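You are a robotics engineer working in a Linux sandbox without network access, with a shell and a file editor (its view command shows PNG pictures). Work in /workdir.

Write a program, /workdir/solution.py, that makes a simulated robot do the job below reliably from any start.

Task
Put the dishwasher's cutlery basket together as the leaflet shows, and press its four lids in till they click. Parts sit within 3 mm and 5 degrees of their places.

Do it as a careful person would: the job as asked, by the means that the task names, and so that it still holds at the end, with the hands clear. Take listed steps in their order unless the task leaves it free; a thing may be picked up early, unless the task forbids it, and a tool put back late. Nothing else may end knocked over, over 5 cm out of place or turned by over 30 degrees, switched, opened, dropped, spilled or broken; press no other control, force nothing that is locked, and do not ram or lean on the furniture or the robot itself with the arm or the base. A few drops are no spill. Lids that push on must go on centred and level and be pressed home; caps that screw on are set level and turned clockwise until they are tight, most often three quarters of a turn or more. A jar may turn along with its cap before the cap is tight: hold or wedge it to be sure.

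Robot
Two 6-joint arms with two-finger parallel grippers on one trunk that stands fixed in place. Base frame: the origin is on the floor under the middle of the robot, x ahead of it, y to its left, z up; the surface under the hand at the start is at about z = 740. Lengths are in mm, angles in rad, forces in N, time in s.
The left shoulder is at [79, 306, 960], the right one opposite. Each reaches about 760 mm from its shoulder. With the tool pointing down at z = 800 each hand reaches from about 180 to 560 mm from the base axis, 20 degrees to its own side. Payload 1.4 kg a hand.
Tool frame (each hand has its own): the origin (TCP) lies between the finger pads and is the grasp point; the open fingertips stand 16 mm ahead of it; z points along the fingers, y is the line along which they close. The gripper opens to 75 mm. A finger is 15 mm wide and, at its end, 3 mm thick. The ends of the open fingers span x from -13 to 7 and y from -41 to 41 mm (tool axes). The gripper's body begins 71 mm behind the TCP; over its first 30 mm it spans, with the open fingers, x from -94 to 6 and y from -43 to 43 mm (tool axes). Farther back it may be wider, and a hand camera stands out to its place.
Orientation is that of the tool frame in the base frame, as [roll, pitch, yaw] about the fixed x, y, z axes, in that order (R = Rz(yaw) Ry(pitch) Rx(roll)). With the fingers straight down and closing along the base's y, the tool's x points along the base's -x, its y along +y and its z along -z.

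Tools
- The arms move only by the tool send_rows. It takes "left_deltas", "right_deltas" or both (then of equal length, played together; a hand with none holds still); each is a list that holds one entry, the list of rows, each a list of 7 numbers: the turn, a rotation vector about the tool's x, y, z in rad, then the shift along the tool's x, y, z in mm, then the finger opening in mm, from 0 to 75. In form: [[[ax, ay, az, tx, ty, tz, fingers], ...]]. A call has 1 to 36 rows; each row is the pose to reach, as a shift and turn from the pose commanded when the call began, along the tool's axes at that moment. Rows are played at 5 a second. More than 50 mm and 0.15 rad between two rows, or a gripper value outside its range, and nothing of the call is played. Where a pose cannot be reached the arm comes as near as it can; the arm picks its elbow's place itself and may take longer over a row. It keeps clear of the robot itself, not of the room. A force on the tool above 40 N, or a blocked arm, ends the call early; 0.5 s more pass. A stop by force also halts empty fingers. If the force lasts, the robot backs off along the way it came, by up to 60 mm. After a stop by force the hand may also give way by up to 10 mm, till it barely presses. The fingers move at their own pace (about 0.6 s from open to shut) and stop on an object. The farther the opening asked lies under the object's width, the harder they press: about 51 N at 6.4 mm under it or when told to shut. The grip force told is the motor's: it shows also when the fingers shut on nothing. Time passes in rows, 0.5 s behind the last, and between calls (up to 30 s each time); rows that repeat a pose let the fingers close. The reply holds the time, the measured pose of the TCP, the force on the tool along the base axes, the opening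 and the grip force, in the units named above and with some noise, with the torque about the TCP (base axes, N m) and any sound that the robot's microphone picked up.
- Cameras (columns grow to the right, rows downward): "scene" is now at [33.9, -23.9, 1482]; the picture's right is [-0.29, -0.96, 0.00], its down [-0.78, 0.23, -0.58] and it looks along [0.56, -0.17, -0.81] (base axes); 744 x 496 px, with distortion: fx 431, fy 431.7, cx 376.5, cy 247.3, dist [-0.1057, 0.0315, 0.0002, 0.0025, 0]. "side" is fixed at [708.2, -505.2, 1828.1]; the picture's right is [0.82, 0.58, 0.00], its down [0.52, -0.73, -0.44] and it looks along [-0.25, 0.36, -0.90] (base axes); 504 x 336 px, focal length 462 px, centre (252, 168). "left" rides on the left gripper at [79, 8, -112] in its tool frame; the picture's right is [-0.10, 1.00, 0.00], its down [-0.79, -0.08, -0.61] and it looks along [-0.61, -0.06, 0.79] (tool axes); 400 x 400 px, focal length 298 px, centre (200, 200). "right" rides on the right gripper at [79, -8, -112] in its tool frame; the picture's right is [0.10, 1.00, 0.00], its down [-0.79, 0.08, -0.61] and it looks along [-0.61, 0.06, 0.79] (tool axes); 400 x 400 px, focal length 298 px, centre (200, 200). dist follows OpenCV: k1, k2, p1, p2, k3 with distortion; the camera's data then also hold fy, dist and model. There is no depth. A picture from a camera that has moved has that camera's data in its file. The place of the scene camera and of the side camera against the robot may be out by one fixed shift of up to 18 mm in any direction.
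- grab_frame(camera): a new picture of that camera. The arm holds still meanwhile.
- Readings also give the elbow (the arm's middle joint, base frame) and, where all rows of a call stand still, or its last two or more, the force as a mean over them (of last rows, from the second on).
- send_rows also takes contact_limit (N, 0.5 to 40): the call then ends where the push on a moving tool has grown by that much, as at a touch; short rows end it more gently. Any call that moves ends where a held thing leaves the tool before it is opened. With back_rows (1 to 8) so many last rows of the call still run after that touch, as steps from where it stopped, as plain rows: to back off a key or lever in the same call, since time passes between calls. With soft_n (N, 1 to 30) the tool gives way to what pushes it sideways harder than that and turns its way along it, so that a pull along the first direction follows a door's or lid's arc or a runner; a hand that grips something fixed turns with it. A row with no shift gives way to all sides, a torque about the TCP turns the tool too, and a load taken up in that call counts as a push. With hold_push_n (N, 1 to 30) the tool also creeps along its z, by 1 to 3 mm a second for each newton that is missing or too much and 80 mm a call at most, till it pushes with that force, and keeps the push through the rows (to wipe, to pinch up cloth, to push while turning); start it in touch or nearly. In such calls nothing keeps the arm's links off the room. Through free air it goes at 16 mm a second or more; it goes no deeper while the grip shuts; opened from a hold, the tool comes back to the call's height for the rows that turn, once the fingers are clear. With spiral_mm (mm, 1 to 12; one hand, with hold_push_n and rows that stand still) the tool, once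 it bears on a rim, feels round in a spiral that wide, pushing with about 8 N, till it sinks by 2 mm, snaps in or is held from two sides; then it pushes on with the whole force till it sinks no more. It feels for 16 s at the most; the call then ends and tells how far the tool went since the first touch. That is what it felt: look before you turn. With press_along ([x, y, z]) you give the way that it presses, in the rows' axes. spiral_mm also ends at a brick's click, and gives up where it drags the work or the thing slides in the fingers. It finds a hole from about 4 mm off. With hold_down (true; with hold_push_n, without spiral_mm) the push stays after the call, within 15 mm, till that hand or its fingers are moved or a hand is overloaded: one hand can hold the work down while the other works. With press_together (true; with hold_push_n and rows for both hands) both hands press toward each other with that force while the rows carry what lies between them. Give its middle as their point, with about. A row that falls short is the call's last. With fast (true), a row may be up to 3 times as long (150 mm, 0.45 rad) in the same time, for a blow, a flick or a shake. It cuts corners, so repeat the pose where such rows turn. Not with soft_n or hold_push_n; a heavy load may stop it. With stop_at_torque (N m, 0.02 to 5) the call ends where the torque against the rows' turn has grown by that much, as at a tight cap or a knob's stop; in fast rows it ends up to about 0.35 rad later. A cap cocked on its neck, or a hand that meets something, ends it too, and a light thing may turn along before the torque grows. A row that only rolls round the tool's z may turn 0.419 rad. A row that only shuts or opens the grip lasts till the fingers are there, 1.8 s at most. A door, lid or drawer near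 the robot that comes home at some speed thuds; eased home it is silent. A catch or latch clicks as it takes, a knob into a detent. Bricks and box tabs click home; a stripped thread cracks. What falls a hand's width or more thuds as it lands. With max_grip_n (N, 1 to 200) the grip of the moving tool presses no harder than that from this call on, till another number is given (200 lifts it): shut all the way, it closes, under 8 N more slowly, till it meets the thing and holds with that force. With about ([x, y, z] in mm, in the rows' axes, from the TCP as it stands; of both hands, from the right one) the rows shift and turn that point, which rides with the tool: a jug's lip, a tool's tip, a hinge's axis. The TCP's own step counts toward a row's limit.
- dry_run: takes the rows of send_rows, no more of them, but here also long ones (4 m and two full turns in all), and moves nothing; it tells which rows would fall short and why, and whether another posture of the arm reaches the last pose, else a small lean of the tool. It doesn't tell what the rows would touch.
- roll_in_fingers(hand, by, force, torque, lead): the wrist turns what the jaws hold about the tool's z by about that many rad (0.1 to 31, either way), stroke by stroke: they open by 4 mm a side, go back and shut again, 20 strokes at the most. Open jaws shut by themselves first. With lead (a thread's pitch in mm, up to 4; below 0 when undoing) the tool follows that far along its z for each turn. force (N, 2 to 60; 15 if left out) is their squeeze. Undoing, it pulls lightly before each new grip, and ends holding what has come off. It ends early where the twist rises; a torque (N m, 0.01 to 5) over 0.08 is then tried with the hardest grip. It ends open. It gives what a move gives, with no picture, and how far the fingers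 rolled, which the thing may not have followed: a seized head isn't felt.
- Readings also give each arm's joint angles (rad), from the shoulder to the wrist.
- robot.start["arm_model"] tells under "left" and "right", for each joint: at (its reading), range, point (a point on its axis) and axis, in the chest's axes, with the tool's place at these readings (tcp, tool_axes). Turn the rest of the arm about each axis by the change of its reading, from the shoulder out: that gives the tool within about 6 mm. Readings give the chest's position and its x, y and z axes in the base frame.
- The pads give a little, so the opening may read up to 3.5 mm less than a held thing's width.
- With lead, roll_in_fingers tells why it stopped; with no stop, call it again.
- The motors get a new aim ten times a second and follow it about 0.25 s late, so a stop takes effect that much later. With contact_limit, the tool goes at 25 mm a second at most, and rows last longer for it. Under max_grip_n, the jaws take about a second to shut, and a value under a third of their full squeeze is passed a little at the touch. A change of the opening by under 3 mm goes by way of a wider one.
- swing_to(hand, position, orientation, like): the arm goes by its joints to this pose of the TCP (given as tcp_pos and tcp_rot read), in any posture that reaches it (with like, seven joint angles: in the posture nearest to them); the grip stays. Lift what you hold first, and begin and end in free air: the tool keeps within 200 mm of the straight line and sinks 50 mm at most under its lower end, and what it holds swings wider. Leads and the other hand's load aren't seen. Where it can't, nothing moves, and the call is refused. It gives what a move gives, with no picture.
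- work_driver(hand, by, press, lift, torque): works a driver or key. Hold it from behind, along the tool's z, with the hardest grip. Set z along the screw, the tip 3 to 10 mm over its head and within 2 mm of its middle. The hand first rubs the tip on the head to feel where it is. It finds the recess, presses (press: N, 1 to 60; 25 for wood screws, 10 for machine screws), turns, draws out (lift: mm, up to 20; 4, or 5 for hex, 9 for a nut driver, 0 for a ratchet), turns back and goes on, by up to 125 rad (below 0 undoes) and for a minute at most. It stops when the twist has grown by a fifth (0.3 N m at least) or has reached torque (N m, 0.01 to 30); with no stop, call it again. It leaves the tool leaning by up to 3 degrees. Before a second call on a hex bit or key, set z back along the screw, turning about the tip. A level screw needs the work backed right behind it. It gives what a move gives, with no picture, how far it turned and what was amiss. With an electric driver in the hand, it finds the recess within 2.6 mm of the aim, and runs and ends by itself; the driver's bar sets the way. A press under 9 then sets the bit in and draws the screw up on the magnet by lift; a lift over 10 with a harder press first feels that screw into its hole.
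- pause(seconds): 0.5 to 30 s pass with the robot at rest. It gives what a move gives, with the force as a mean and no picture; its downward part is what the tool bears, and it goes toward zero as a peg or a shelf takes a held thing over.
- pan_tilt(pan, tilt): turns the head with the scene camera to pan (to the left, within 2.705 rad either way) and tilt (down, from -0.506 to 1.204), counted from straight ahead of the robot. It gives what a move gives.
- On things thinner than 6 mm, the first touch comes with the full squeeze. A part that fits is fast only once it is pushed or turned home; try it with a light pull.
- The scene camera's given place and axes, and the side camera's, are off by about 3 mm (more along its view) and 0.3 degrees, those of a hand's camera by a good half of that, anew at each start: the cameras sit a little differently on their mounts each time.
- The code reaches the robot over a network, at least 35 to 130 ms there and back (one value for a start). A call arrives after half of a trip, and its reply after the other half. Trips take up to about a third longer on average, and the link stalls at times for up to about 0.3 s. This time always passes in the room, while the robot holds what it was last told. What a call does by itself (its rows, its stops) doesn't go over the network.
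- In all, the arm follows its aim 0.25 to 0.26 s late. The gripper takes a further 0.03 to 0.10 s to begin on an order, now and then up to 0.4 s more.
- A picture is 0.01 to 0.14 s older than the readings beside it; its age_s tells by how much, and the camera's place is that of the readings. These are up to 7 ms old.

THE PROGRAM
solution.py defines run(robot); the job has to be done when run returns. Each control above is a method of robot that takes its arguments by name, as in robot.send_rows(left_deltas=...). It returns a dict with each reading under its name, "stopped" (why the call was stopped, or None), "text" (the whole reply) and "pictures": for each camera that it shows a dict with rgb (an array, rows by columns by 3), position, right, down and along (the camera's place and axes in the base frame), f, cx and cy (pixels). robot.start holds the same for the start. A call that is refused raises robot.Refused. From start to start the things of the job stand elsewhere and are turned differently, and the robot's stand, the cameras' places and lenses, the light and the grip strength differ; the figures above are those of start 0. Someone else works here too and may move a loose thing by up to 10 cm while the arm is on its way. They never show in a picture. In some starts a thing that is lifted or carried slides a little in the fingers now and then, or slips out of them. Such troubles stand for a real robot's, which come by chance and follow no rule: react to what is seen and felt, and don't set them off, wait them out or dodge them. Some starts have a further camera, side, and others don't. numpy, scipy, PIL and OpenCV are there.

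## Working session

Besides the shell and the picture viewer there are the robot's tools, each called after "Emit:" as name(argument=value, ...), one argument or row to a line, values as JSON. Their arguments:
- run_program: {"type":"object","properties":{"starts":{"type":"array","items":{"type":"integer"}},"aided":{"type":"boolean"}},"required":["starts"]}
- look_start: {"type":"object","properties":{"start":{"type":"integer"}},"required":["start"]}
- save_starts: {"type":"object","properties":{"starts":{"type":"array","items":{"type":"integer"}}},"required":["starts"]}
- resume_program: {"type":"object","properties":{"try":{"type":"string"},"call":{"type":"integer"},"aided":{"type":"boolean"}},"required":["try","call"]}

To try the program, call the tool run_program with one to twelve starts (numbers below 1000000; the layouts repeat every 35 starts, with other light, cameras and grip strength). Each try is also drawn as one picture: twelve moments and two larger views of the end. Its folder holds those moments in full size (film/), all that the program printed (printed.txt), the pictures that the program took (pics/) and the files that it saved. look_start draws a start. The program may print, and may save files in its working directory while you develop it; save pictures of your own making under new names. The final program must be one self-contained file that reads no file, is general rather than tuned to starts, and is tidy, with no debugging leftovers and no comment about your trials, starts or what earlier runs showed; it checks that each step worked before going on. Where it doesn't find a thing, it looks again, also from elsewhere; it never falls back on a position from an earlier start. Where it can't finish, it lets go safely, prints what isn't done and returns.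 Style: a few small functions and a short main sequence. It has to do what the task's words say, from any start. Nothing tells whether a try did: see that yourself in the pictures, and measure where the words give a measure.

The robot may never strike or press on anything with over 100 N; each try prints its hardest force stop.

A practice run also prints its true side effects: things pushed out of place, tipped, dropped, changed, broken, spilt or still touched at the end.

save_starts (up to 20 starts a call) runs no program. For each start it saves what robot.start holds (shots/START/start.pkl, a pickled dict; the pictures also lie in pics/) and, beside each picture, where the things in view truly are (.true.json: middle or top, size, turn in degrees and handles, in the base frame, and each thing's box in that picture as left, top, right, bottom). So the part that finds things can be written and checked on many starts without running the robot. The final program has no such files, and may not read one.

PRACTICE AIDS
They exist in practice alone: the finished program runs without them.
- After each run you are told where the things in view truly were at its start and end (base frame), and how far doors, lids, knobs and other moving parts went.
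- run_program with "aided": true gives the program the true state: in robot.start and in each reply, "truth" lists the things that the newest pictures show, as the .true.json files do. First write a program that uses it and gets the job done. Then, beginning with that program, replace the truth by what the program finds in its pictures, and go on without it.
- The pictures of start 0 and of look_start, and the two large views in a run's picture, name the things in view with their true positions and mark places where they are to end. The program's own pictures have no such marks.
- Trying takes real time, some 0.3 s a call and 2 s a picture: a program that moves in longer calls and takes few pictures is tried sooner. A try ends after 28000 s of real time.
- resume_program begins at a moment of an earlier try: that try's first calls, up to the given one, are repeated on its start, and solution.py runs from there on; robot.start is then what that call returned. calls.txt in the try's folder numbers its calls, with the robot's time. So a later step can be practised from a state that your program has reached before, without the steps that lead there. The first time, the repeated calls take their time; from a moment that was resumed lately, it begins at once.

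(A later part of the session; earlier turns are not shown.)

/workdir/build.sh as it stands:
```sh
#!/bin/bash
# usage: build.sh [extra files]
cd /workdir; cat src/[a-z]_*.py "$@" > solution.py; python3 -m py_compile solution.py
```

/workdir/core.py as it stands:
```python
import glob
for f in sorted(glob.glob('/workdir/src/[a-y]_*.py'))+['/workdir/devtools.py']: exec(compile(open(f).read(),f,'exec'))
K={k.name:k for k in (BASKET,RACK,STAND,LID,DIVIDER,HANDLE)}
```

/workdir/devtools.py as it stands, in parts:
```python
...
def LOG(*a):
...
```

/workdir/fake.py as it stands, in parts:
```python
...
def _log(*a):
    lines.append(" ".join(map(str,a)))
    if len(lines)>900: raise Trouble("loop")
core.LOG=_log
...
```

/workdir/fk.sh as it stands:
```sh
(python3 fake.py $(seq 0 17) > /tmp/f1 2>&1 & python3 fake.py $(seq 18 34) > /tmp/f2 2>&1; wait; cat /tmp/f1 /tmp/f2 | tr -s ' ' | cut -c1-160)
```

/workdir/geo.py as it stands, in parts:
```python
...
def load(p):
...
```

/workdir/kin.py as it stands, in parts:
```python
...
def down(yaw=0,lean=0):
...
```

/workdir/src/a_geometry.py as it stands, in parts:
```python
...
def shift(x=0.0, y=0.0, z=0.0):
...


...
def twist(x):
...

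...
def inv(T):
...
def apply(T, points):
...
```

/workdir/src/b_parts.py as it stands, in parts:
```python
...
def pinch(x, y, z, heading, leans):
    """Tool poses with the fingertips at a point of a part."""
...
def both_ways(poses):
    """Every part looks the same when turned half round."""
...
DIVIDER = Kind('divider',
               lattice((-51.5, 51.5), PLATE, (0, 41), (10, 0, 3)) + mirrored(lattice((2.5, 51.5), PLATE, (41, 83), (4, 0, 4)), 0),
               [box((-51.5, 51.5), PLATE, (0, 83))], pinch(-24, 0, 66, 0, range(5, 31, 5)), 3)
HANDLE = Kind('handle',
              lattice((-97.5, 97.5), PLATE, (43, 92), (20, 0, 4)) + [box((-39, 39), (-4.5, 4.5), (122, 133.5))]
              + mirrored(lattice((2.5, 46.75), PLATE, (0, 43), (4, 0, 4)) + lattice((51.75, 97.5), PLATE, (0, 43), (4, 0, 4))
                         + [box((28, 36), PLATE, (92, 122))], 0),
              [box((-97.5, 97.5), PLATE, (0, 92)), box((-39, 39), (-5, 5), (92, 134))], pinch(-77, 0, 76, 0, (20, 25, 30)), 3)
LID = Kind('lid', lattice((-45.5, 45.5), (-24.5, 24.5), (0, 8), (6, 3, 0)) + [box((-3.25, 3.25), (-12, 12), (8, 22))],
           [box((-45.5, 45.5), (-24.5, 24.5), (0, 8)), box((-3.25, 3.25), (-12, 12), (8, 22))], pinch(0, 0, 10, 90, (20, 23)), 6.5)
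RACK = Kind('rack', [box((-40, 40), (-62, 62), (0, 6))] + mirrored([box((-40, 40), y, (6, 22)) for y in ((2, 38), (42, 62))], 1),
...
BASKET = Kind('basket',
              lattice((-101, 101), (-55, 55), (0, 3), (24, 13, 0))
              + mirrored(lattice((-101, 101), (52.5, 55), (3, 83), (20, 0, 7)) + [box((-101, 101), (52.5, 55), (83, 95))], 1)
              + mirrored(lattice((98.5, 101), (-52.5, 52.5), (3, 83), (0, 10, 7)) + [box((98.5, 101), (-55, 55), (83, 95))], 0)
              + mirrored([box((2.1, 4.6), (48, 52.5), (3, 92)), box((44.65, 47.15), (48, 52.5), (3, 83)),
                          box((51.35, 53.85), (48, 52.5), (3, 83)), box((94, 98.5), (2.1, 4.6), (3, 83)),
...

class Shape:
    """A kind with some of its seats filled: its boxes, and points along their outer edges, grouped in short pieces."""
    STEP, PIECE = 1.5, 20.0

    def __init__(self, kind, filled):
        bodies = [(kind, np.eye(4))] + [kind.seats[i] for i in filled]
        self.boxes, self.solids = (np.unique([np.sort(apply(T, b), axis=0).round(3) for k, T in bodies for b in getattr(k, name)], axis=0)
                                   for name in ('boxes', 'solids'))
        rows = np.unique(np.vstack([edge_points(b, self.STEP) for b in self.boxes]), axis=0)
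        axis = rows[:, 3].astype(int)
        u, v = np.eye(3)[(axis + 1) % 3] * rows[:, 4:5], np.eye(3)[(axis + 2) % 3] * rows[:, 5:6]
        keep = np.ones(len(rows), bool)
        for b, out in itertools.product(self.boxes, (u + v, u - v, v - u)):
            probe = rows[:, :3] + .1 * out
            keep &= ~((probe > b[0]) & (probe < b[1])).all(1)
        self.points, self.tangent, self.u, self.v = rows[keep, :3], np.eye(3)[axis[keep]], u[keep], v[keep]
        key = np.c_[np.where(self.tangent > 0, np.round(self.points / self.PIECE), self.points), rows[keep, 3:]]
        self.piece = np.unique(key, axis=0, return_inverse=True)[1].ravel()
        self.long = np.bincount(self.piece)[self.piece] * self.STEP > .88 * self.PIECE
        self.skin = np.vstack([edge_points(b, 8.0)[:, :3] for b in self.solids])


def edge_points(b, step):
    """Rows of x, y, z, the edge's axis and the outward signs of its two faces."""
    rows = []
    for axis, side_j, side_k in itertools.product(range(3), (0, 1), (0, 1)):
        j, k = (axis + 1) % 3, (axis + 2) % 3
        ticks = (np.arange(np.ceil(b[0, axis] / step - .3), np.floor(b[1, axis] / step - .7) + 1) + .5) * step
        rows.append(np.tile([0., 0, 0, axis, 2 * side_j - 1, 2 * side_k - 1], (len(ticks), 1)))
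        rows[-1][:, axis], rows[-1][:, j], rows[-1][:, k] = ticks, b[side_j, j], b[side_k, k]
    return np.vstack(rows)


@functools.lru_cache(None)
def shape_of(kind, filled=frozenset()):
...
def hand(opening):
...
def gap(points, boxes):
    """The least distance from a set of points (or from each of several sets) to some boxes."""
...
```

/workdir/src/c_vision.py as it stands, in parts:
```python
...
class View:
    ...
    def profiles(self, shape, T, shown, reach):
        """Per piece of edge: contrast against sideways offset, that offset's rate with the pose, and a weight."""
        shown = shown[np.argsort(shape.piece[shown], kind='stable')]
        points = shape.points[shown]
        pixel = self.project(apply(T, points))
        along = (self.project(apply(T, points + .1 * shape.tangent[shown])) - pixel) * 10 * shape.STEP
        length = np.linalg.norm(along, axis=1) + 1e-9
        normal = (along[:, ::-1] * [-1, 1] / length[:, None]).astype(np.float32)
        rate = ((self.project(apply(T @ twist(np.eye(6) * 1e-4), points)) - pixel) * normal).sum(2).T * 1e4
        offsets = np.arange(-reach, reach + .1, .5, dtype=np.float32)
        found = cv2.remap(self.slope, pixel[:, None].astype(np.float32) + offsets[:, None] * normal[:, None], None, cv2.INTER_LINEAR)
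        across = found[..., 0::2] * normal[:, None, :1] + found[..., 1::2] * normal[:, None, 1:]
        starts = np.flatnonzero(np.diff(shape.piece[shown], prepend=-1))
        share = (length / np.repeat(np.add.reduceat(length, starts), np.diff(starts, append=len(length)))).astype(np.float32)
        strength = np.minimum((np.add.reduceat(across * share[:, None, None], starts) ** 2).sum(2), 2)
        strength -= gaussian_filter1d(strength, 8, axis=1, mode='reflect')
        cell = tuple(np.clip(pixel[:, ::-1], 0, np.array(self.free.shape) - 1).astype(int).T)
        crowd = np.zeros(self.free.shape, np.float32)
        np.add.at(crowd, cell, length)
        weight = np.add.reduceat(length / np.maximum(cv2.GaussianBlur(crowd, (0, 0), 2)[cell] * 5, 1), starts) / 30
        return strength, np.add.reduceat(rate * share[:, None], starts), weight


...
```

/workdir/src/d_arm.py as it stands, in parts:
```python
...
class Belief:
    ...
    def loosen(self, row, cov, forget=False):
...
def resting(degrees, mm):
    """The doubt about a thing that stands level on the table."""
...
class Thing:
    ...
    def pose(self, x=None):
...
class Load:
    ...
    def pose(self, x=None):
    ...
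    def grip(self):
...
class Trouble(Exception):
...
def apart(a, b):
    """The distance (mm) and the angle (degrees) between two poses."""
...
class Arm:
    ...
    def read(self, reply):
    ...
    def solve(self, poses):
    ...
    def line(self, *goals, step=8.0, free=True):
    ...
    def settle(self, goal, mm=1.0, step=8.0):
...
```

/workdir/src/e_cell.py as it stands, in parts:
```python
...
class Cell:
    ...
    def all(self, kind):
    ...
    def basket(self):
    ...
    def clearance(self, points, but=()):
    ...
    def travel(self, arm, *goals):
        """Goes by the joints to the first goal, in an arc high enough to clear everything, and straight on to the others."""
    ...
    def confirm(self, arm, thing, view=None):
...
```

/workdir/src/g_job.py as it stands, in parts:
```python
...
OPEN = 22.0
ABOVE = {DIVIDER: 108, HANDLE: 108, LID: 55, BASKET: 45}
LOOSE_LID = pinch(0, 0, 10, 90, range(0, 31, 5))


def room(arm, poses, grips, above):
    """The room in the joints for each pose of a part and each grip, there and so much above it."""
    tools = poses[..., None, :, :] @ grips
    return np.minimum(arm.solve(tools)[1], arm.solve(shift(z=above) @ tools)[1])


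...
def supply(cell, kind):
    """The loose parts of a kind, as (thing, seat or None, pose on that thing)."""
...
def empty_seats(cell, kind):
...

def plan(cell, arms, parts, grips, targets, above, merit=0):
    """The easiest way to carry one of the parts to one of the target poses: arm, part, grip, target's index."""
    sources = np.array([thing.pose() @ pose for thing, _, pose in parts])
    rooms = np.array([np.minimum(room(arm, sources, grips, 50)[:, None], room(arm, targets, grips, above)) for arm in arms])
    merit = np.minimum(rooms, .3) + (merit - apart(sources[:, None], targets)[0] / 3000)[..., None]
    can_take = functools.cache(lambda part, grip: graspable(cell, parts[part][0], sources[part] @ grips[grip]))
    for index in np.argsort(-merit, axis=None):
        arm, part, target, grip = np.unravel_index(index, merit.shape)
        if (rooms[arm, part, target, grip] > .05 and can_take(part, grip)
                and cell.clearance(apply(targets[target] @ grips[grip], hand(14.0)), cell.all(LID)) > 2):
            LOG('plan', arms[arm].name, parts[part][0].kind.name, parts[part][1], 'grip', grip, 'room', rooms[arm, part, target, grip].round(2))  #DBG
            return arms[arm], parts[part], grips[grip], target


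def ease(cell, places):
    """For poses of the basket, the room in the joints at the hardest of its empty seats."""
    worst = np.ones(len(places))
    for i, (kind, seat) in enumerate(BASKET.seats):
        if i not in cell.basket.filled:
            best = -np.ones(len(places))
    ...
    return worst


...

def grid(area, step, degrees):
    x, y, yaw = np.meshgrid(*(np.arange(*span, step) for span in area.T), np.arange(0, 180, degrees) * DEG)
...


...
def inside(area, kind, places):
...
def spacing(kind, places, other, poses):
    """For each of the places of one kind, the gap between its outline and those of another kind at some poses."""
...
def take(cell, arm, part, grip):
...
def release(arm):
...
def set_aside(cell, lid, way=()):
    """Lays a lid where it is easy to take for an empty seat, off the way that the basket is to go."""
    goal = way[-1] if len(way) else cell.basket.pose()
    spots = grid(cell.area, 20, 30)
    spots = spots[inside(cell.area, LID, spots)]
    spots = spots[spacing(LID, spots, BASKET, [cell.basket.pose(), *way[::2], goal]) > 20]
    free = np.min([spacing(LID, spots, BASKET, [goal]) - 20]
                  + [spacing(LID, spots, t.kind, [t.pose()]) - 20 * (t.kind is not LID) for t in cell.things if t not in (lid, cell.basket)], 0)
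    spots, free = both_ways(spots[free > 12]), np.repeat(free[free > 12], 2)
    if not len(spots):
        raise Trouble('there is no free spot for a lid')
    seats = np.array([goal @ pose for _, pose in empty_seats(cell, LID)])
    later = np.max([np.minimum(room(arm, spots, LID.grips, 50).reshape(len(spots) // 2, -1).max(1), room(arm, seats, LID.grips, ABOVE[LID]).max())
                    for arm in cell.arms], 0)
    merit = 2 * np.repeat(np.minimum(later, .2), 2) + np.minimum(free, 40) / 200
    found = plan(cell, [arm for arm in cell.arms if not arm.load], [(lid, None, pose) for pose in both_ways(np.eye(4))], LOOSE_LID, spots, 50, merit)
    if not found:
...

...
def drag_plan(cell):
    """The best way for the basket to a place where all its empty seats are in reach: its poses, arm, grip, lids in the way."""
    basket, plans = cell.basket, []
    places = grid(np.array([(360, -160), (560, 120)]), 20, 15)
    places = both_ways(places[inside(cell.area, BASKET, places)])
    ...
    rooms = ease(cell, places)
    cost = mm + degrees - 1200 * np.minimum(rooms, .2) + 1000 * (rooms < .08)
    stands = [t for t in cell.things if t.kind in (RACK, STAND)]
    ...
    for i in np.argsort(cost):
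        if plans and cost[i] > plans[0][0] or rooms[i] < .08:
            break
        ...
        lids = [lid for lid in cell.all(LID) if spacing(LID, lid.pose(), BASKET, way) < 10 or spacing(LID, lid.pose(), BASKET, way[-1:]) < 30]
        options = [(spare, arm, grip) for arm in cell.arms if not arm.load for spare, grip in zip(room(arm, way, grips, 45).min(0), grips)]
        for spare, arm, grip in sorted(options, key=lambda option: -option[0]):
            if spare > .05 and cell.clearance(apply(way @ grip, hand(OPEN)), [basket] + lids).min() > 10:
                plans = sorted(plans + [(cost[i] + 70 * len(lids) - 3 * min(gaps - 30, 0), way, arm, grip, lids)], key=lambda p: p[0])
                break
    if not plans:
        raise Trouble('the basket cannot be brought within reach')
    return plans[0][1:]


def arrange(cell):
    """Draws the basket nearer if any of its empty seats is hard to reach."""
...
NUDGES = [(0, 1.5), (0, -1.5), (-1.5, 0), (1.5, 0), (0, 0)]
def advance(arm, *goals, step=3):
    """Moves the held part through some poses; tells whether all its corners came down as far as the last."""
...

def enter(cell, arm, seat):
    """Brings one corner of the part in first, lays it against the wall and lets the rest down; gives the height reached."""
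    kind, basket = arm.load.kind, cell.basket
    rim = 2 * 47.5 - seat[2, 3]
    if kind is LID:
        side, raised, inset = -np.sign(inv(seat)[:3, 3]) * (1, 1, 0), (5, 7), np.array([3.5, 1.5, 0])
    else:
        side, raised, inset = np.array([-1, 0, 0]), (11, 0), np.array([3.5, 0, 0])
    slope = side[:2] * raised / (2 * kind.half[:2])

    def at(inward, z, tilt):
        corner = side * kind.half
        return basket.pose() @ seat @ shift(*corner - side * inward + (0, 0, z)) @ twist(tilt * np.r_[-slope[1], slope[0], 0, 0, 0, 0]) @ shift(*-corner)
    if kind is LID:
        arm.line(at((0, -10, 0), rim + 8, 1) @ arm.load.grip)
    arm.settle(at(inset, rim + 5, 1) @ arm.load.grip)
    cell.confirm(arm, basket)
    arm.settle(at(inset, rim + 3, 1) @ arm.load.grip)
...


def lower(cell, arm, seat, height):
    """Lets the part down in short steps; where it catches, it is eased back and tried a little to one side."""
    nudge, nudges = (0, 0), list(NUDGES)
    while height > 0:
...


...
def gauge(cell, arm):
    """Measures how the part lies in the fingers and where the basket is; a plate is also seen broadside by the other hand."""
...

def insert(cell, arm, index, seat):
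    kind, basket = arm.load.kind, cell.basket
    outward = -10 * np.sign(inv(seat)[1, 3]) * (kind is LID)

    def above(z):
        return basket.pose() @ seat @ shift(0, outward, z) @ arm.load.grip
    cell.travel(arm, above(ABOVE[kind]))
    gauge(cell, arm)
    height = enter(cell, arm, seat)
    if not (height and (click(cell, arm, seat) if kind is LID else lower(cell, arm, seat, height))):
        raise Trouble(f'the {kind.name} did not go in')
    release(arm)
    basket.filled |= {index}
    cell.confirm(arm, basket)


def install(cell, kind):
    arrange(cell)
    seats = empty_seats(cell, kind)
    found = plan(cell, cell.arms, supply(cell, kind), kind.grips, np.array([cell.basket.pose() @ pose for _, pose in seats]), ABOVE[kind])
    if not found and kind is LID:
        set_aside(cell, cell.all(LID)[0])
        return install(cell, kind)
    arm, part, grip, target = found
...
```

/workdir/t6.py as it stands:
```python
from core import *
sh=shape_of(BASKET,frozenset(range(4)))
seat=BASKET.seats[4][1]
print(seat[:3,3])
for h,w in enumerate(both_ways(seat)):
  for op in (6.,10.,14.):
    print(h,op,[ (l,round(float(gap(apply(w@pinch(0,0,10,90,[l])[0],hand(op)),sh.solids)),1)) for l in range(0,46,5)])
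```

```bash
cd /workdir && python3 - <<'E'
p='src/b_parts.py'; s=open(p).read()
a=s.index('class Shape:'); b=s.index('def edge_points')
s=s[:a]+'''STEP, PIECE = 1.5, 20.0


class Shape:
    """A kind with some of its seats filled: its boxes, and points along their edges, grouped in short pieces."""

    def __init__(self, kind, filled):
        bodies = [(kind, np.eye(4))] + [kind.seats[i] for i in filled]
        self.boxes, self.solids = (np.vstack([np.sort(apply(T, getattr(k, name)), axis=1) for k, T in bodies]) for name in ('boxes', 'solids'))
        self.points = np.vstack([apply(T, edges(k)[0]) for k, T in bodies])
        self.tangent, self.u, self.v = np.concatenate([edges(k)[1] @ T[:3, :3].T for k, T in bodies], 1)
        self.piece = np.concatenate([edges(k)[2] * 9 + i for i, (k, _) in enumerate(bodies)])
        self.long = np.bincount(self.piece)[self.piece] * STEP > .88 * PIECE
        self.skin = np.vstack([edge_points(b, 8.0)[:, :3] for b in self.solids])


@functools.cache
def edges(kind):
    """Points on a kind's outer edges; the edge's direction and its faces' normals at each; the piece that it belongs to."""
    rows = np.unique(np.vstack([edge_points(b, STEP) for b in kind.boxes]), axis=0)
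    tangent, u, v = (np.eye(3)[(rows[:, 3].astype(int) + i) % 3] for i in range(3))
    u, v, keep = u * rows[:, 4:5], v * rows[:, 5:6], np.ones(len(rows), bool)
    for probe in rows[:, :3] + .1 * np.array([u + v, u - v, v - u]):
        for b in kind.boxes:
            keep &= ~((probe > b[0]) & (probe < b[1])).all(1)
    key = np.c_[np.where(tangent > 0, np.round(rows[:, :3] / PIECE), rows[:, :3]), rows[:, 3:]][keep]
    return rows[keep, :3], np.array([tangent, u, v])[:, keep], np.unique(key, axis=0, return_inverse=True)[1].ravel()


'''+s[b:]
s=s.replace("@functools.lru_cache(None)","@functools.cache")
s=s.replace("pinch(0, 0, 10, 90, (20, 23)), 6.5)","\n           [*pinch(0, 5, 11.5, 90, (10, 15, 20)), *pinch(0, -5, 11.5, 90, (25, 30))], 6.5)").replace("(8, 22))], \n","(8, 22))],\n")
open(p,'w').write(s)
p='src/c_vision.py'; s=open(p).read()
s=s.replace("shape.STEP","STEP")
open(p,'w').write(s)
p='src/g_job.py'; s=open(p).read()
s=s.replace("LOOSE_LID = pinch(0, 0, 10, 90, range(0, 31, 5))","LOOSE_LID = pinch(0, 0, 11.5, 90, range(0, 31, 5))")
s=s.replace("hand(14.0)), cell.all(LID)) > 2)","hand(14.0)), cell.all(LID)) > 4)")
a=s.index('def ease('); b=s.index('def grid(')
s=s[:a]+'''def seat_room(arm, places, index, grips):
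    """For poses of the basket, the room in the joints with the best of some grips at one seat."""
    kind, seat = BASKET.seats[index]
    tools = (both_ways(seat)[:, None] @ grips).reshape(-1, 4, 4)
    tools = tools[gap(apply(tools, hand(14.0)), shape_of(BASKET, frozenset(range(4 * (kind is LID)))).solids) > 4]
    return room(arm, places, tools, ABOVE[kind]).max(-1, initial=-1)


def holds(cell, arm, kind):
    """The grips with which an arm can take every plate of a kind; a lid can be laid ready for any grip."""
    if kind is LID:
        return LID.grips
    rooms = room(arm, np.array([thing.pose() @ pose for thing, _, pose in supply(cell, kind)]), kind.grips, 50)
    return kind.grips[np.maximum(rooms[::2], rooms[1::2]).min(0) > .06]


def ease(cell, places):
    """For poses of the basket, the room in the joints at the hardest of its empty seats."""
    return np.min([np.max([seat_room(arm, places, i, holds(cell, arm, kind)) for arm in cell.arms], 0)
                   for i, (kind, _) in enumerate(BASKET.seats) if i not in cell.basket.filled], 0)


'''+s[b:]
s=s.replace('''    seats = np.array([goal @ pose for _, pose in empty_seats(cell, LID)])
    later = np.max([np.minimum(room(arm, spots, LID.grips, 50).reshape(len(spots) // 2, -1).max(1), room(arm, seats, LID.grips, ABOVE[LID]).max())
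                    for arm in cell.arms], 0)
    merit = 2 * np.repeat(np.minimum(later, .2), 2) + np.minimum(free, 40) / 200
''','''    later = np.max([np.minimum(room(arm, spots, grip[None], 50)[:, 0], max(seat_room(arm, goal, i, grip[None]) for i, _ in empty_seats(cell, LID)))
                    for arm in cell.arms for grip in LID.grips], 0)
    merit = 2 * np.repeat(np.minimum(np.maximum(later[::2], later[1::2]), .2), 2) + np.minimum(free, 40) / 200
''')
open(p,'w').write(s)
E
sed -i 's/len(lines)>900/len(lines)>500/' fake.py; python3 t6.py >/dev/null; bash fk.sh
```

```text
0 ok 2s ['r 560,-107,-95>440,-140,-135 n2 e0.23'] aside 2 rooms 0.23 spare -0.1
1 FAIL Trouble('loop')7 6s [] aside 64 rooms 0.18 spare -2.6
2 FAIL Trouble('a pose is out of reach')6 1s ['r 498,5,-64>480,-0,-90 n0 e0.29'] aside 0 rooms 0.29 spare -0.7
3 FAIL Trouble('a pose is out of reach')7 2s ['r 560,-35,-89>440,-40,-90 n1 e0.28'] aside 1 rooms 0.16 spare -0.8
4 FAIL Trouble('there is no free spot for a lid')0 1s ['r 530,-61,-89>440,-60,-105 n2 e0.23'] aside 1 rooms 0.75 spare 15.0
5 ok 1s ['r 565,-23,-3>440,0,0 n1 e0.32'] aside 2 rooms 0.32 spare -10.0
6 FAIL Trouble('a pose is out of reach')6 2s ['r 513,-12,93>480,-0,90 n2 e0.29'] aside 2 rooms 0.29 spare -2.3
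7 FAIL Trouble('a lid is out of reach')7 1s ['r 507,-75,-115>440,-80,-120 n1 e0.25'] aside 1 rooms 0.39 spare -1.6
8 FAIL Trouble('a pose is out of reach')7 1s ['l 489,-47,-94>460,-20,-105 n0 e0.23'] aside 0 rooms 0.23 spare -2.2
9 FAIL Trouble('a lid is out of reach')0 1s ['r 543,-71,-87>440,-60,-165 n2 e0.17'] aside 1 rooms 0.81 spare 0.0
10 FAIL Trouble('there is no free spot for a lid')0 1s ['r 536,-50,80>420,-20,75 n1 e0.57'] aside 0 rooms 0 spare 0
11 FAIL Trouble('loop')7 5s [] aside 64 rooms 0.38 spare -2.2
12 FAIL Trouble('a pose is out of reach')6 1s ['r 526,-115,-94>480,-120,-90 n0 e0.27'] aside 0 rooms 0.26 spare -0.3
13 FAIL Trouble('loop')6 6s ['r 469,32,179>440,40,180 n0 e0.25'] aside 56 rooms 0.19 spare -1.4
14 ok 2s ['r 509,-99,-2>400,-80,-0 n1 e0.28'] aside 2 rooms 0.28 spare -1.2
15 FAIL Trouble('a pose is out of reach')6 2s ['l 525,-52,68>460,-0,60 n1 e0.2'] aside 1 rooms 0.2 spare -0.7
16 FAIL Trouble('loop')7 6s [] aside 64 rooms 0.31 spare -3.0
17 ok 1s [] aside 2 rooms 0.3 spare -2.8
18 FAIL Trouble('loop')7 6s ['l 491,-78,163>440,-20,180 n0 e0.21'] aside 64 rooms 0.14 spare -2.0
19 FAIL Trouble('a lid is out of reach')7 1s ['l 417,-144,-178>420,-100,-165 n0 e0.26'] aside 0 rooms 0.3 spare 0.0
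20 ok 2s ['l 500,-83,-43>440,-20,-0 n1 e0.21'] aside 1 rooms 0.21 spare -12.1
21 ok 2s ['l 557,46,-10>440,40,-0 n2 e0.25'] aside 2 rooms 0.25 spare -11.8
22 FAIL Trouble('a pose is out of reach')5 1s [] aside 0 rooms 0.33 spare -2.9
23 FAIL Trouble('there is no free spot for a lid')0 0s ['r 533,-107,177>420,-120,-150 n1 e0.23'] aside 0 rooms 0 spare 0
24 FAIL Trouble('a pose is out of reach')6 1s ['r 615,-19,20>460,-20,75 n3 e0.23'] aside 3 rooms 0.13 spare -2.6
25 FAIL Trouble('a pose is out of reach')6 1s ['r 472,-120,-144>460,-120,-135 n1 e0.18'] aside 1 rooms 0.07 spare -2.9
26 FAIL Trouble('a pose is out of reach')6 1s [] aside 0 rooms 0.23 spare -2.4
27 ok 1s ['r 508,-135,11>400,-120,15 n1 e0.32'] aside 1 rooms 0.3 spare -2.5
28 FAIL Trouble('a pose is out of reach')7 1s ['r 512,26,-172>480,80,-135 n0 e0.25'] aside 0 rooms 0.25 spare -2.1
29 FAIL Trouble('a pose is out of reach')6 1s ['l 556,91,-103>500,100,-105 n1 e0.23'] aside 1 rooms 0.33 spare -2.3
30 FAIL Trouble('a lid is out of reach')7 2s ['r 519,-68,-86>460,-120,-135 n1 e0.19'] aside 1 rooms 0.29 spare -2.9
31 FAIL Trouble('a pose is out of reach')6 1s ['l 522,8,-80>480,20,-105 n0 e0.25'] aside 0 rooms 0.28 spare -1.1
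32 FAIL Trouble('a pose is out of reach')7 1s ['l 438,-80,-96>440,-80,-105 n0 e0.25'] aside 0 rooms 0.25 spare -2.1
33 FAIL Trouble('loop')7 6s ['l 445,-48,62>440,-40,75 n0 e0.29'] aside 63 rooms 0.42 spare -2.4
34 FAIL Trouble('loop')7 5s ['r 480,-113,-116>460,-120,-135 n0 e0.19'] aside 63 rooms 0.13 spare -0.9
```

```bash
cd /workdir && python3 - <<'E'
p='src/g_job.py'; s=open(p).read()
s=s.replace('''ABOVE = {DIVIDER: 108, HANDLE: 108, LID: 55, BASKET: 45}
''','''RIM = 95.0
''')
s=s.replace('''def room(arm, poses, grips, above):
    """The room in the joints for each pose of a part and each grip, there and so much above it."""
    tools = poses[..., None, :, :] @ grips
    return np.minimum(arm.solve(tools)[1], arm.solve(shift(z=above) @ tools)[1])
''','''def cornered(kind, seat, inward, z, tilt=1):
    """A part's pose over its seat, tilted so that a corner on the camera's side leads; that corner is z above the rim."""
    side, raised = (np.array([-np.sign(inv(seat)[0, 3]), -1, 0]), (5, 7)) if kind is LID else (np.array([-1, 0, 0]), (11, 0))
    corner, slope = side * kind.half, tilt * side[:2] * raised / (2 * kind.half[:2])
    return seat @ shift(*corner - side * inward + (0, 0, RIM - seat[2, 3] + z)) @ twist([-slope[1], slope[0], 0, 0, 0, 0]) @ shift(*-corner)


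def hover(kind, seat, z=None):
    """Where a part waits over its seat; a lid keeps wide of the handle's bar."""
    if kind is LID:
        return shift(y=10 * np.sign(seat[1, 3])) @ cornered(kind, seat, 0, z or 44)
    return cornered(kind, seat, 0, 14)


def room(arm, poses, grips, above=None):
    """The room in the joints for each pose of a part and each grip: there, and at a pose above it."""
    above = shift(z=50) @ poses if above is None else above
    return np.minimum(*(arm.solve(at[..., None, :, :] @ grips)[1] for at in (poses, above)))
''')
s=s.replace("def plan(cell, arms, parts, grips, targets, above, merit=0):","def plan(cell, arms, parts, grips, targets, above=None, merit=0):")
s=s.replace("room(arm, sources, grips, 50)","room(arm, sources, grips)")
s=s.replace('''    tools = (both_ways(seat)[:, None] @ grips).reshape(-1, 4, 4)
    tools = tools[gap(apply(tools, hand(14.0)), shape_of(BASKET, frozenset(range(4 * (kind is LID)))).solids) > 4]
    return room(arm, places, tools, ABOVE[kind]).max(-1, initial=-1)
''','''    solids = shape_of(BASKET, frozenset(range(4 * (kind is LID)))).solids
    return np.max([room(arm, places @ way, grips[gap(apply(way @ grips, hand(14.0)), solids) > 4], places @ hover(kind, way)).max(-1, initial=-1)
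                   for way in both_ways(seat)], 0)
''')
s=s.replace("kind.grips, 50)","kind.grips)").replace("grip[None], 50)","grip[None])").replace("LOOSE_LID, spots, 50, merit)","LOOSE_LID, spots, merit=merit)").replace("room(arm, way, grips, 45)","room(arm, way, grips)")
a=s.index('def enter('); b=s.index('def lower(')
s=s[:a]+'''def enter(cell, arm, seat):
    """Brings one corner of the part in first, lays it against the wall and lets the rest down."""
    kind, basket = arm.load.kind, cell.basket
    inset = np.array([3.5, 2, 0])

    def at(inward, z, tilt=1):
        return basket.pose() @ cornered(kind, seat, inward, z, tilt)
    if kind is LID:
        arm.line(basket.pose() @ hover(kind, seat, 8) @ arm.load.grip)
    arm.settle(at(inset, 5) @ arm.load.grip)
    cell.confirm(arm, basket)
    arm.settle(at(inset, 3) @ arm.load.grip)
    cell.belief.loosen(basket.row, resting(1, 2))
    return advance(arm, at(inset, -4.5)) and advance(arm, at(-2.5, -4.5), at(-2.5, -4.5, 0))


'''+s[b:]
s=s.replace("def lower(cell, arm, seat, height):","def lower(cell, arm, seat):").replace("nudge, nudges = (0, 0), list(NUDGES)","height, nudge, nudges = RIM - 4.5 - seat[2, 3], (0, 0), list(NUDGES)")
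a=s.index('def insert(')
s=s[:a]+'''def insert(cell, arm, index, seat):
    kind, basket = arm.load.kind, cell.basket
    cell.travel(arm, basket.pose() @ hover(kind, seat) @ arm.load.grip)
    gauge(cell, arm)
    if not (enter(cell, arm, seat) and (click if kind is LID else lower)(cell, arm, seat)):
        raise Trouble(f'the {kind.name} did not go in')
    release(arm)
    basket.filled |= {index}
    cell.confirm(arm, basket)


def install(cell, kind):
    arrange(cell)
    seats = empty_seats(cell, kind)
    targets, above = (cell.basket.pose() @ np.array(poses) for poses in zip(*[(seat, hover(kind, seat)) for _, seat in seats]))
    found = plan(cell, cell.arms, supply(cell, kind), kind.grips, targets, above)
    if not found and kind is LID:
        set_aside(cell, cell.all(LID)[0])
        return install(cell, kind)
    arm, part, grip, target = found
    take(cell, arm, part, grip)
    insert(cell, arm, *seats[target])
'''
s=s.replace('''    spots = grid(cell.area, 20, 30)
    spots = spots[inside(cell.area, LID, spots)]
    spots = spots[spacing(LID, spots, BASKET, [cell.basket.pose(), *way[::2], goal]) > 20]
    free = np.min([spacing(LID, spots, BASKET, [goal]) - 20]
                  + [spacing(LID, spots, t.kind, [t.pose()]) - 20 * (t.kind is not LID) for t in cell.things if t not in (lid, cell.basket)], 0)
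    spots, free = both_ways(spots[free > 12]), np.repeat(free[free > 12], 2)
''','''    spots = grid(cell.area, 12, 30)
    spots = spots[inside(cell.area, LID, spots)]
    free = np.min([spacing(LID, spots, BASKET, [goal]) - 20]
                  + [spacing(LID, spots, t.kind, [t.pose()]) - 8 * (t.kind is not LID) for t in cell.things if t is not lid], 0)
    spots, free = spots[free > 9], free[free > 9]
    off_way = spacing(LID, spots, BASKET, [*way[::2], goal]) > 12
    spots, free = both_ways(spots[off_way]), np.repeat(free[off_way], 2)
''')
s=s.replace("cost = mm + degrees - 1200 * np.minimum(rooms, .2)","cost = mm + degrees - 400 * np.minimum(rooms, .2)")
s=s.replace("grid(np.array([(360, -160), (560, 120)]), 20, 15)","grid(np.array([(370, -160), (540, 120)]), 15, 15)")
open(p,'w').write(s)
p='src/b_parts.py'; s=open(p).read()
s=s.replace("[*pinch(0, 5, 11.5, 90, (10, 15, 20)), *pinch(0, -5, 11.5, 90, (25, 30))]","[*pinch(0, 6, 11.5, 90, (5, 13, 21)), *pinch(0, -6, 11.5, 90, (22, 30))]")
open(p,'w').write(s)
E
cat > t6.py <<'E'
from core import *
sh=shape_of(BASKET,frozenset(range(4)))
for h,w in enumerate(both_ways(BASKET.seats[4][1])):
  for P in (w,cornered(LID,w,np.array([3.5,2,0]),5),cornered(LID,w,-2.5,-4.5),hover(LID,w,8),hover(LID,w)):
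    print(h,gap(apply(P@LID.grips,hand(14.)),sh.solids).round(1),gap(apply(P,shape_of(LID).skin),sh.solids).round(1))
E
python3 t6.py; bash fk.sh
```

```text
0 [0.  0.  0.  6.1 9.6] 0.2
0 [ 1.2  4.5  7.9 19.  22.4] 0.0
0 [ 1.5  4.8  9.  13.9 13.9] 0.0
0 [13.2 16.5 20.  21.7 21.2] 8.3
0 [33.3 33.6 34.  42.8 43.2] 14.7
1 [11.5 10.9  7.2  0.   0. ] 0.2
1 [18.  14.6 10.6  0.   0. ] 0.0
1 [11.6  7.   2.1  0.   0. ] 0.0
1 [26.6 23.1 19.   7.5  4.2] 6.0
1 [36.8 36.6 36.5 25.9 25.8] 8.9
0 ok 2s ['r 560,-107,-95>475,-85,-105 n1 e0.21'] aside 1 rooms 0.21 spare -2.0
1 FAIL Trouble('loop')7 13s ['r 430,-94,34>430,-100,-0 n0 e0.36'] aside 63 rooms 0.21 spare -3.8
2 FAIL Trouble('loop')7 12s ['r 498,5,-64>505,5,-90 n0 e0.27'] aside 63 rooms 0.31 spare -0.9
3 FAIL Trouble('loop')7 10s ['r 560,-35,-89>475,-85,-105 n1 e0.21'] aside 64 rooms 0.34 spare -1.9
4 ok 2s ['r 530,-61,-89>445,-70,-90 n2 e0.2'] aside 2 rooms 0.2 spare -0.7
5 ok 2s ['r 565,-23,-3>460,-10,0 n2 e0.25'] aside 3 rooms 0.2 spare -6.0
6 FAIL Trouble('loop')7 12s [] aside 64 rooms 0.19 spare -2.1
7 FAIL Trouble('a pose is out of reach')2 1s ['r 507,-75,-115>475,-55,-90 n0 e0.17'] aside 0 rooms 0.17 spare -1.0
8 ok 1s [] aside 0 rooms 0.09 spare -2.3
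9 ok 2s ['r 543,-71,-87>460,-100,-105 n2 e0.27'] aside 2 rooms 0.27 spare -0.9
10 FAIL Trouble('loop')7 7s ['r 536,-50,80>460,-55,90 n1 e0.28'] aside 63 rooms 0.28 spare -0.9
11 FAIL Trouble('loop')7 9s [] aside 64 rooms 0.31 spare -2.9
12 ok 1s ['r 526,-115,-94>520,-115,-90 n0 e0.14'] aside 0 rooms 0.14 spare -2.4
13 FAIL Trouble('loop')6 10s [] aside 61 rooms 0.18 spare -1.5
14 FAIL Trouble('loop')7 10s ['r 509,-99,-2>430,-85,-0 n1 e0.2'] aside 63 rooms 0.2 spare -1.8
15 FAIL Trouble('loop')7 13s ['r 525,-52,68>490,-25,90 n0 e0.3'] aside 63 rooms 0.3 spare -2.8
16 ok 1s [] aside 1 rooms 0.32 spare -2.9
17 FAIL Trouble('loop')7 13s [] aside 64 rooms 0.37 spare -3.0
18 FAIL Trouble('loop')7 10s ['l 491,-78,163>445,-55,180 n0 e0.21'] aside 64 rooms 0.21 spare -0.5
19 FAIL Trouble('a pose is out of reach')2 1s ['l 417,-144,-178>415,-115,180 n0 e0.17'] aside 0 rooms 0.17 spare 0.0
20 ok 1s ['l 500,-83,-43>475,-85,-105 n0 e0.21'] aside 1 rooms 0.21 spare -1.5
21 ok 3s ['l 557,46,-10>460,20,-0 n2 e0.24'] aside 2 rooms 0.24 spare -14.1
22 FAIL Trouble('loop')6 12s [] aside 66 rooms 0.34 spare -3.0
23 FAIL Trouble('a pose is out of reach')2 1s ['r 533,-107,177>475,-100,-105 n0 e0.16'] aside 0 rooms 0.16 spare -0.9
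24 ok 1s ['r 615,-19,20>475,5,0 n1 e0.09'] aside 2 rooms 0.09 spare -1.7
25 FAIL Trouble('a pose is out of reach')2 1s ['r 472,-120,-144>475,-130,-120 n0 e0.25'] aside 0 rooms 0.25 spare -1.0
26 ok 1s [] aside 0 rooms 0.36 spare -2.0
27 ok 2s ['r 508,-135,11>400,-130,-0 n1 e0.22'] aside 1 rooms 0.13 spare -0.9
28 ok 1s ['r 512,26,-172>490,65,-135 n0 e0.35'] aside 0 rooms 0.33 spare -2.6
29 ok 1s ['l 556,91,-103>520,95,-105 n1 e0.26'] aside 1 rooms 0.26 spare -2.9
30 ok 2s ['r 519,-68,-86>475,-85,-105 n2 e0.21'] aside 2 rooms 0.21 spare -2.7
31 ok 1s ['r 522,8,-80>505,5,-90 n0 e0.27'] aside 1 rooms 0.27 spare -0.9
32 ok 1s [] aside 0 rooms 0.3 spare -1.9
33 FAIL Trouble('loop')6 11s [] aside 56 rooms 0.42 spare -2.8
34 FAIL Trouble('a pose is out of reach')2 0s [] aside 0 rooms 0.3 spare -1.2
```

```bash
cd /workdir && python3 - <<'E'
p='src/g_job.py'; s=open(p).read()
a=s.index('def room('); b=s.index('def grid(')
s=s[:a]+'''def stations(kind, seat):
    """The poses of a part on its way into a seat that try the arm's reach the most."""
    return np.array([seat, cornered(kind, seat, 0, 0, 0), hover(kind, seat)])


def lifted(poses):
    return poses[..., None, :, :] @ shift(z=np.array([0, 50]))


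def room(arm, ways, grips):
    """For each way (a row of a part's poses) and each grip, the least room that is left in the joints."""
    return arm.solve(ways[..., None, :, :] @ grips)[1].min(-2)


def graspable(cell, thing, tool):
    """Whether the open hand can come down to a pose at a thing."""
    points = apply(shift(z=np.array([0, 20, 45])) @ tool, hand(OPEN))
    return cell.clearance(points, [thing]).min() > 7 and (thing.kind is LID or cell.clearance(points).min() > 3)


def supply(cell, kind):
    """The loose parts of a kind, each both ways round, as (thing, seat or None, pose on that thing)."""
    lying = [(thing, None, np.eye(4)) for thing in cell.all(kind)]
    standing = [(t, i, t.kind.seats[i][1]) for t in cell.things if t.kind is not BASKET for i in t.filled if t.kind.seats[i][0] is kind]
    return [(thing, seat, way) for thing, seat, pose in lying + standing for way in both_ways(pose)]


def empty_seats(cell, kind):
    return [(i, way) for i, (k, pose) in enumerate(BASKET.seats) if k is kind and i not in cell.basket.filled for way in both_ways(pose)]


def plans(cell, parts, grips, ways, merit=0):
    """Carries of one of the parts along one of the ways, the easiest first: arm, part, grip, the way's index."""
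    arms = [arm for arm in cell.arms if not arm.load]
    sources = np.array([thing.pose() @ pose for thing, _, pose in parts])
    rooms = np.array([np.minimum(room(arm, lifted(sources), grips)[:, None], room(arm, ways, grips)) for arm in arms])
    merit = np.minimum(rooms, .3) + (merit - apart(sources[:, None], ways[:, 0])[0] / 3000)[..., None]
    can_take = functools.cache(lambda part, grip: graspable(cell, parts[part][0], sources[part] @ grips[grip]))
    for arm, part, way, grip in np.argwhere(rooms > .05)[np.argsort(-merit[rooms > .05])]:
        if can_take(part, grip) and cell.clearance(apply(ways[way, 0] @ grips[grip], hand(14.0)), cell.all(LID)) > 4:
            LOG('plan', arms[arm].name, parts[part][0].kind.name, parts[part][1], 'grip', grip, 'room', rooms[arm, part, way, grip].round(2))  #DBG
            yield arms[arm], parts[part], grips[grip], way


def seating_plan(cell, kind, parts):
    """The easiest way to put one of the parts into an empty seat: arm, part, grip, seat; or None."""
    seats = empty_seats(cell, kind)
    ways = cell.basket.pose() @ np.array([stations(kind, seat) for _, seat in seats])
    for arm, part, grip, way in plans(cell, parts, kind.grips, ways):
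        return arm, part, grip, seats[way]


def seat_room(arm, places, index, grips):
    """For poses of the basket, the room in the joints with the best of some grips at one seat."""
    kind, seat = BASKET.seats[index]
    solids = shape_of(BASKET, frozenset(range(4 * (kind is LID)))).solids
    return np.max([room(arm, places[..., None, :, :] @ stations(kind, way), grips[gap(apply(way @ grips, hand(14.0)), solids) > 4]).max(-1, initial=-1)
                   for way in both_ways(seat)], 0)


def holds(cell, arm, kind):
    """The grips with which an arm can take every plate of a kind; a lid can be laid ready for any grip."""
    if kind is LID:
        return LID.grips
    rooms = room(arm, lifted(np.array([thing.pose() @ pose for thing, _, pose in supply(cell, kind)])), kind.grips)
    return kind.grips[np.maximum(rooms[::2], rooms[1::2]).min(0) > .06]


def ease(cell, places):
    """For poses of the basket, the room in the joints at the hardest of its empty seats."""
    return np.min([np.max([seat_room(arm, places, i, holds(cell, arm, kind)) for arm in cell.arms], 0)
                   for i, (kind, _) in enumerate(BASKET.seats) if i not in cell.basket.filled], 0)


'''+s[b:]
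s=s.replace("room(arm, spots, grip[None])[:, 0]","room(arm, lifted(spots), grip[None])[:, 0]").replace("room(arm, way, grips).min(0)","room(arm, lifted(way), grips).min(0)")
s=s.replace('''    found = plan(cell, [arm for arm in cell.arms if not arm.load], [(lid, None, pose) for pose in both_ways(np.eye(4))], LOOSE_LID, spots, merit=merit)
    if not found:
        raise Trouble('a lid is out of reach')
    arm, part, grip, index = found
''','''    ready = functools.cache(lambda i: seating_plan(cell, LID, [(lid, None, pose) for pose in both_ways(inv(lid.pose()) @ spots[2 * i])]))
    for arm, part, grip, index in plans(cell, [(lid, None, pose) for pose in both_ways(np.eye(4))], LOOSE_LID, lifted(spots), merit):
        if len(way) or ready(index // 2):
            break
    else:
        raise Trouble('a lid is out of reach')
''')
a=s.index('def install(')
s=s[:a]+'''def install(cell, kind):
    arrange(cell)
    found = seating_plan(cell, kind, supply(cell, kind))
    if not found and kind is LID:
        set_aside(cell, cell.all(LID)[0])
        found = seating_plan(cell, kind, supply(cell, kind))
    if not found:
        raise Trouble(f'no hand can bring a {kind.name} to its seat')
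    arm, part, grip, seat = found
    take(cell, arm, part, grip)
    insert(cell, arm, *seat)
'''
s=s.replace("    basket, plans = cell.basket, []","    basket, best = cell.basket, []").replace("if plans and cost[i] > plans[0][0]","if best and cost[i] > best[0][0]").replace("plans = sorted(plans + [","best = sorted(best + [").replace("    if not plans:","    if not best:").replace("return plans[0][1:]","return best[0][1:]")
open(p,'w').write(s)
E
sed -i 's/len(lines)>500/len(lines)>5000/' fake.py;  bash fk.sh
```

```text
0 ok 3s ['r 560,-107,-95>430,-130,-120 n2 e0.21'] aside 2 rooms 0.21 spare -1.1
1 ok 2s ['r 430,-94,34>430,-100,-0 n0 e0.36'] aside 2 rooms 0.18 spare -1.5
2 ok 1s ['r 498,5,-64>505,5,-90 n0 e0.23'] aside 1 rooms 0.23 spare -0.9
3 ok 2s ['r 560,-35,-89>460,-70,-105 n1 e0.24'] aside 2 rooms 0.24 spare -2.9
4 ok 2s ['r 530,-61,-89>460,-70,-105 n2 e0.24'] aside 2 rooms 0.09 spare -2.4
5 ok 2s ['r 565,-23,-3>460,5,0 n2 e0.19'] aside 3 rooms 0.19 spare -5.5
6 ok 2s ['r 513,-12,93>505,-10,90 n1 e0.14'] aside 2 rooms 0.14 spare -2.8
7 ok 1s ['r 507,-75,-115>460,-70,-105 n1 e0.24'] aside 1 rooms 0.24 spare -1.6
8 ok 1s ['r 489,-47,-94>475,-25,-90 n0 e0.26'] aside 0 rooms 0.26 spare -0.9
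9 ok 2s ['r 543,-71,-87>460,-85,-105 n2 e0.13'] aside 2 rooms 0.13 spare -2.8
10 ok 2s ['r 536,-50,80>460,-40,75 n1 e0.35'] aside 2 rooms 0.33 spare -2.5
11 ok 1s [] aside 1 rooms 0.34 spare -3.0
12 ok 1s ['r 526,-115,-94>520,-115,-90 n0 e0.14'] aside 1 rooms 0.14 spare -0.4
13 ok 1s [] aside 2 rooms 0.11 spare -1.5
14 ok 2s ['r 509,-99,-2>415,-85,-0 n1 e0.16'] aside 2 rooms 0.16 spare -0.8
15 ok 1s ['r 525,-52,68>490,-25,75 n0 e0.11'] aside 1 rooms 0.09 spare -2.2
16 ok 1s [] aside 1 rooms 0.32 spare -2.4
17 ok 1s [] aside 1 rooms 0.37 spare -2.8
18 ok 2s ['l 491,-78,163>445,-25,180 n0 e0.22'] aside 1 rooms 0.14 spare -2.9
19 FAIL Trouble('a lid is out of reach')7 1s ['l 417,-144,-178>415,-115,-165 n0 e0.13'] aside 0 rooms 0.32 spare -0.6
20 ok 1s ['l 500,-83,-43>460,-70,-105 n0 e0.24'] aside 1 rooms 0.09 spare -1.4
21 ok 3s ['l 557,46,-10>460,20,-0 n2 e0.24'] aside 2 rooms 0.24 spare -14.1
22 ok 1s [] aside 2 rooms 0.31 spare -2.9
23 ok 2s ['r 533,-107,177>415,-145,-150 n1 e0.21'] aside 1 rooms 0.21 spare -1.0
24 ok 2s ['r 615,-19,20>475,-25,60 n3 e0.12'] aside 4 rooms 0.12 spare -18.1
25 ok 1s ['r 472,-120,-144>460,-115,-120 n0 e0.16'] aside 1 rooms 0.16 spare -1.6
26 ok 1s [] aside 0 rooms 0.3 spare -2.6
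27 ok 2s ['r 508,-135,11>400,-130,15 n1 e0.17'] aside 1 rooms 0.17 spare -2.8
28 ok 1s ['r 512,26,-172>490,65,-135 n0 e0.32'] aside 0 rooms 0.32 spare -2.6
29 ok 1s ['l 556,91,-103>520,95,-105 n1 e0.23'] aside 1 rooms 0.23 spare -2.9
30 ok 3s ['r 519,-68,-86>445,-85,-105 n2 e0.25'] aside 3 rooms 0.25 spare -2.2
31 ok 1s ['r 522,8,-80>505,5,-90 n0 e0.23'] aside 1 rooms 0.23 spare -2.4
32 ok 1s [] aside 0 rooms 0.1 spare -2.0
33 ok 1s [] aside 2 rooms 0.3 spare -2.8
34 ok 1s ['r 480,-113,-116>460,-130,-135 n0 e0.2'] aside 1 rooms 0.13 spare -1.5
```

```bash
cd /workdir && ./build.sh devtools.py exp4.py
```

```text
(no output)
```

Emit:
run_program(
  starts=[26,0],
  aided=true,
)

```text
start 26: the program ran to its end; ended at 307 s after 196 calls; force stops 0; side effects: cb lid1 is still touched; picture: runs/016_start26/film.png
truly, at the start (base frame, mm): dishwasher cutlery basket middle [485.0, -10.0, 787.0], turned -90.0 degrees; basket divider middle [488.0, 259.0, 787.0], turned 3.0 degrees; basket divider middle [490.0, 219.0, 787.0], turned 3.0 degrees; basket divider middle [493.0, 179.0, 787.0], turned 3.0 degrees; basket handle middle [464.0, -181.0, 813.0], turned 2.0 degrees; slotted basket lid middle [299.0, 267.0, 751.0], turned 141.0 degrees; slotted basket lid middle [343.0, 94.0, 751.0], turned -147.0 degrees; slotted basket lid middle [310.0, -20.0, 751.0], turned 16.0 degrees; slotted basket lid middle [286.0, -177.0, 751.0], turned 34.0 degrees; handle stand middle [464.0, -181.0, 751.0], turned 2.0 degrees; divider stand middle [490.0, 219.0, 751.0], turned 3.0 degrees; spacer ring middle [450.0, 353.0, 744.0], turned -90.0 degrees; bamboo linen tray middle [450.0, -405.0, 762.0], turned -90.0 degrees; track shoe middle [510.0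, 353.0, 746.0], turned -90.0 degrees; toothed window arm middle [273.0, 430.0, 746.0], turned -88.0 degrees; toothed window arm middle [357.0, 430.0, 746.0], turned -93.0 degrees
truly, at the end (base frame, mm): dishwasher cutlery basket middle [478.0, -10.0, 787.0], turned -90.0 degrees; basket divider middle [478.0, -59.0, 785.0], turned 0.0 degrees; basket divider middle [478.0, -10.0, 785.0], turned 0.0 degrees; basket divider middle [479.0, 39.0, 785.0], turned 0.0 degrees; basket handle middle [479.0, -10.0, 811.0], turned 90.0 degrees; slotted basket lid middle [299.0, 267.0, 751.0], turned 141.0 degrees; slotted basket lid middle [452.0, 42.0, 838.0], turned -91.0 degrees; slotted basket lid middle [310.0, -20.0, 751.0], turned 16.0 degrees; slotted basket lid middle [286.0, -177.0, 751.0], turned 34.0 degrees; divider stand middle [490.0, 221.0, 751.0], turned 3.0 degrees; handle stand middle [464.0, -182.0, 751.0], turned 2.0 degrees; leaflet middle [722.0, 119.0, 873.0], turned -88.0 degrees; bamboo linen tray middle [450.0, -405.0, 762.0], turned -90.0 degrees; track shoe middle [510.0, 353.0, 746.0], turned -90.0 degrees; track shoe middle [510.0, 411.0, 746.0], turned -90.0 degrees; toothed window arm middle [357.0, 430.0, 746.0], turned -93.0 degrees
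FAIL the lid did not go in
373 s

start 0: the program ran to its end; ended at 99 s after 61 calls; force stops 0; side effects: cb body is still touched; picture: runs/016_start0/film.png
truly, at the start (base frame, mm): dishwasher cutlery basket middle [560.0, -107.0, 787.0], turned -95.0 degrees; basket divider middle [535.0, 136.0, 787.0], turned 9.0 degrees; basket divider middle [542.0, 97.0, 787.0], turned 9.0 degrees; basket divider middle [548.0, 57.0, 787.0], turned 9.0 degrees; basket handle middle [528.0, -315.0, 813.0], turned 27.0 degrees; slotted basket lid middle [314.0, 127.0, 751.0], turned -176.0 degrees; slotted basket lid middle [417.0, -120.0, 751.0], turned -117.0 degrees; slotted basket lid middle [350.0, -226.0, 751.0], turned 9.0 degrees; slotted basket lid middle [372.0, -321.0, 751.0], turned 4.0 degrees; gear cover middle [328.0, 451.0, 752.0], turned -90.0 degrees; toothed window arm middle [324.0, 280.0, 746.0], turned -88.0 degrees; bronze foot bearing middle [425.0, 406.0, 746.0], turned -90.0 degrees; thumb nut middle [425.0, 466.0, 747.0], turned -90.0 degrees; toothed window arm middle [408.0, 280.0, 746.0], turned -93.0 degrees; handle stand middle [528.0, -315.0, 751.0], turned 27.0 degrees; spacer ring middle [500.0, 261.0, 744.0], turned -90.0 degrees
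truly, at the end (base frame, mm): dishwasher cutlery basket middle [559.0, -104.0, 788.0], turned -95.0 degrees; basket divider middle [535.0, 136.0, 787.0], turned 9.0 degrees; basket divider middle [542.0, 97.0, 787.0], turned 9.0 degrees; basket divider middle [548.0, 57.0, 787.0], turned 9.0 degrees; basket handle middle [528.0, -315.0, 813.0], turned 27.0 degrees; slotted basket lid middle [314.0, 127.0, 751.0], turned -176.0 degrees; slotted basket lid middle [339.0, -47.0, 751.0], turned -120.0 degrees; slotted basket lid middle [316.0, -251.0, 751.0], turned 0.0 degrees; slotted basket lid middle [372.0, -321.0, 751.0], turned 4.0 degrees; handle stand middle [528.0, -315.0, 751.0], turned 27.0 degrees; leaflet middle [754.0, -120.0, 873.0], turned -90.0 degrees; gear cover middle [328.0, 451.0, 752.0], turned -90.0 degrees; toothed window arm middle [324.0, 280.0, 746.0], turned -88.0 degrees; bronze foot bearing middle [425.0, 406.0, 746.0], turned -90.0 degrees; thumb nut middle [425.0, 466.0, 747.0], turned -90.0 degrees; toothed window arm middle [408.0, 280.0, 746.0], turned -93.0 degrees
FAIL the basket is not where it was
108 s
```

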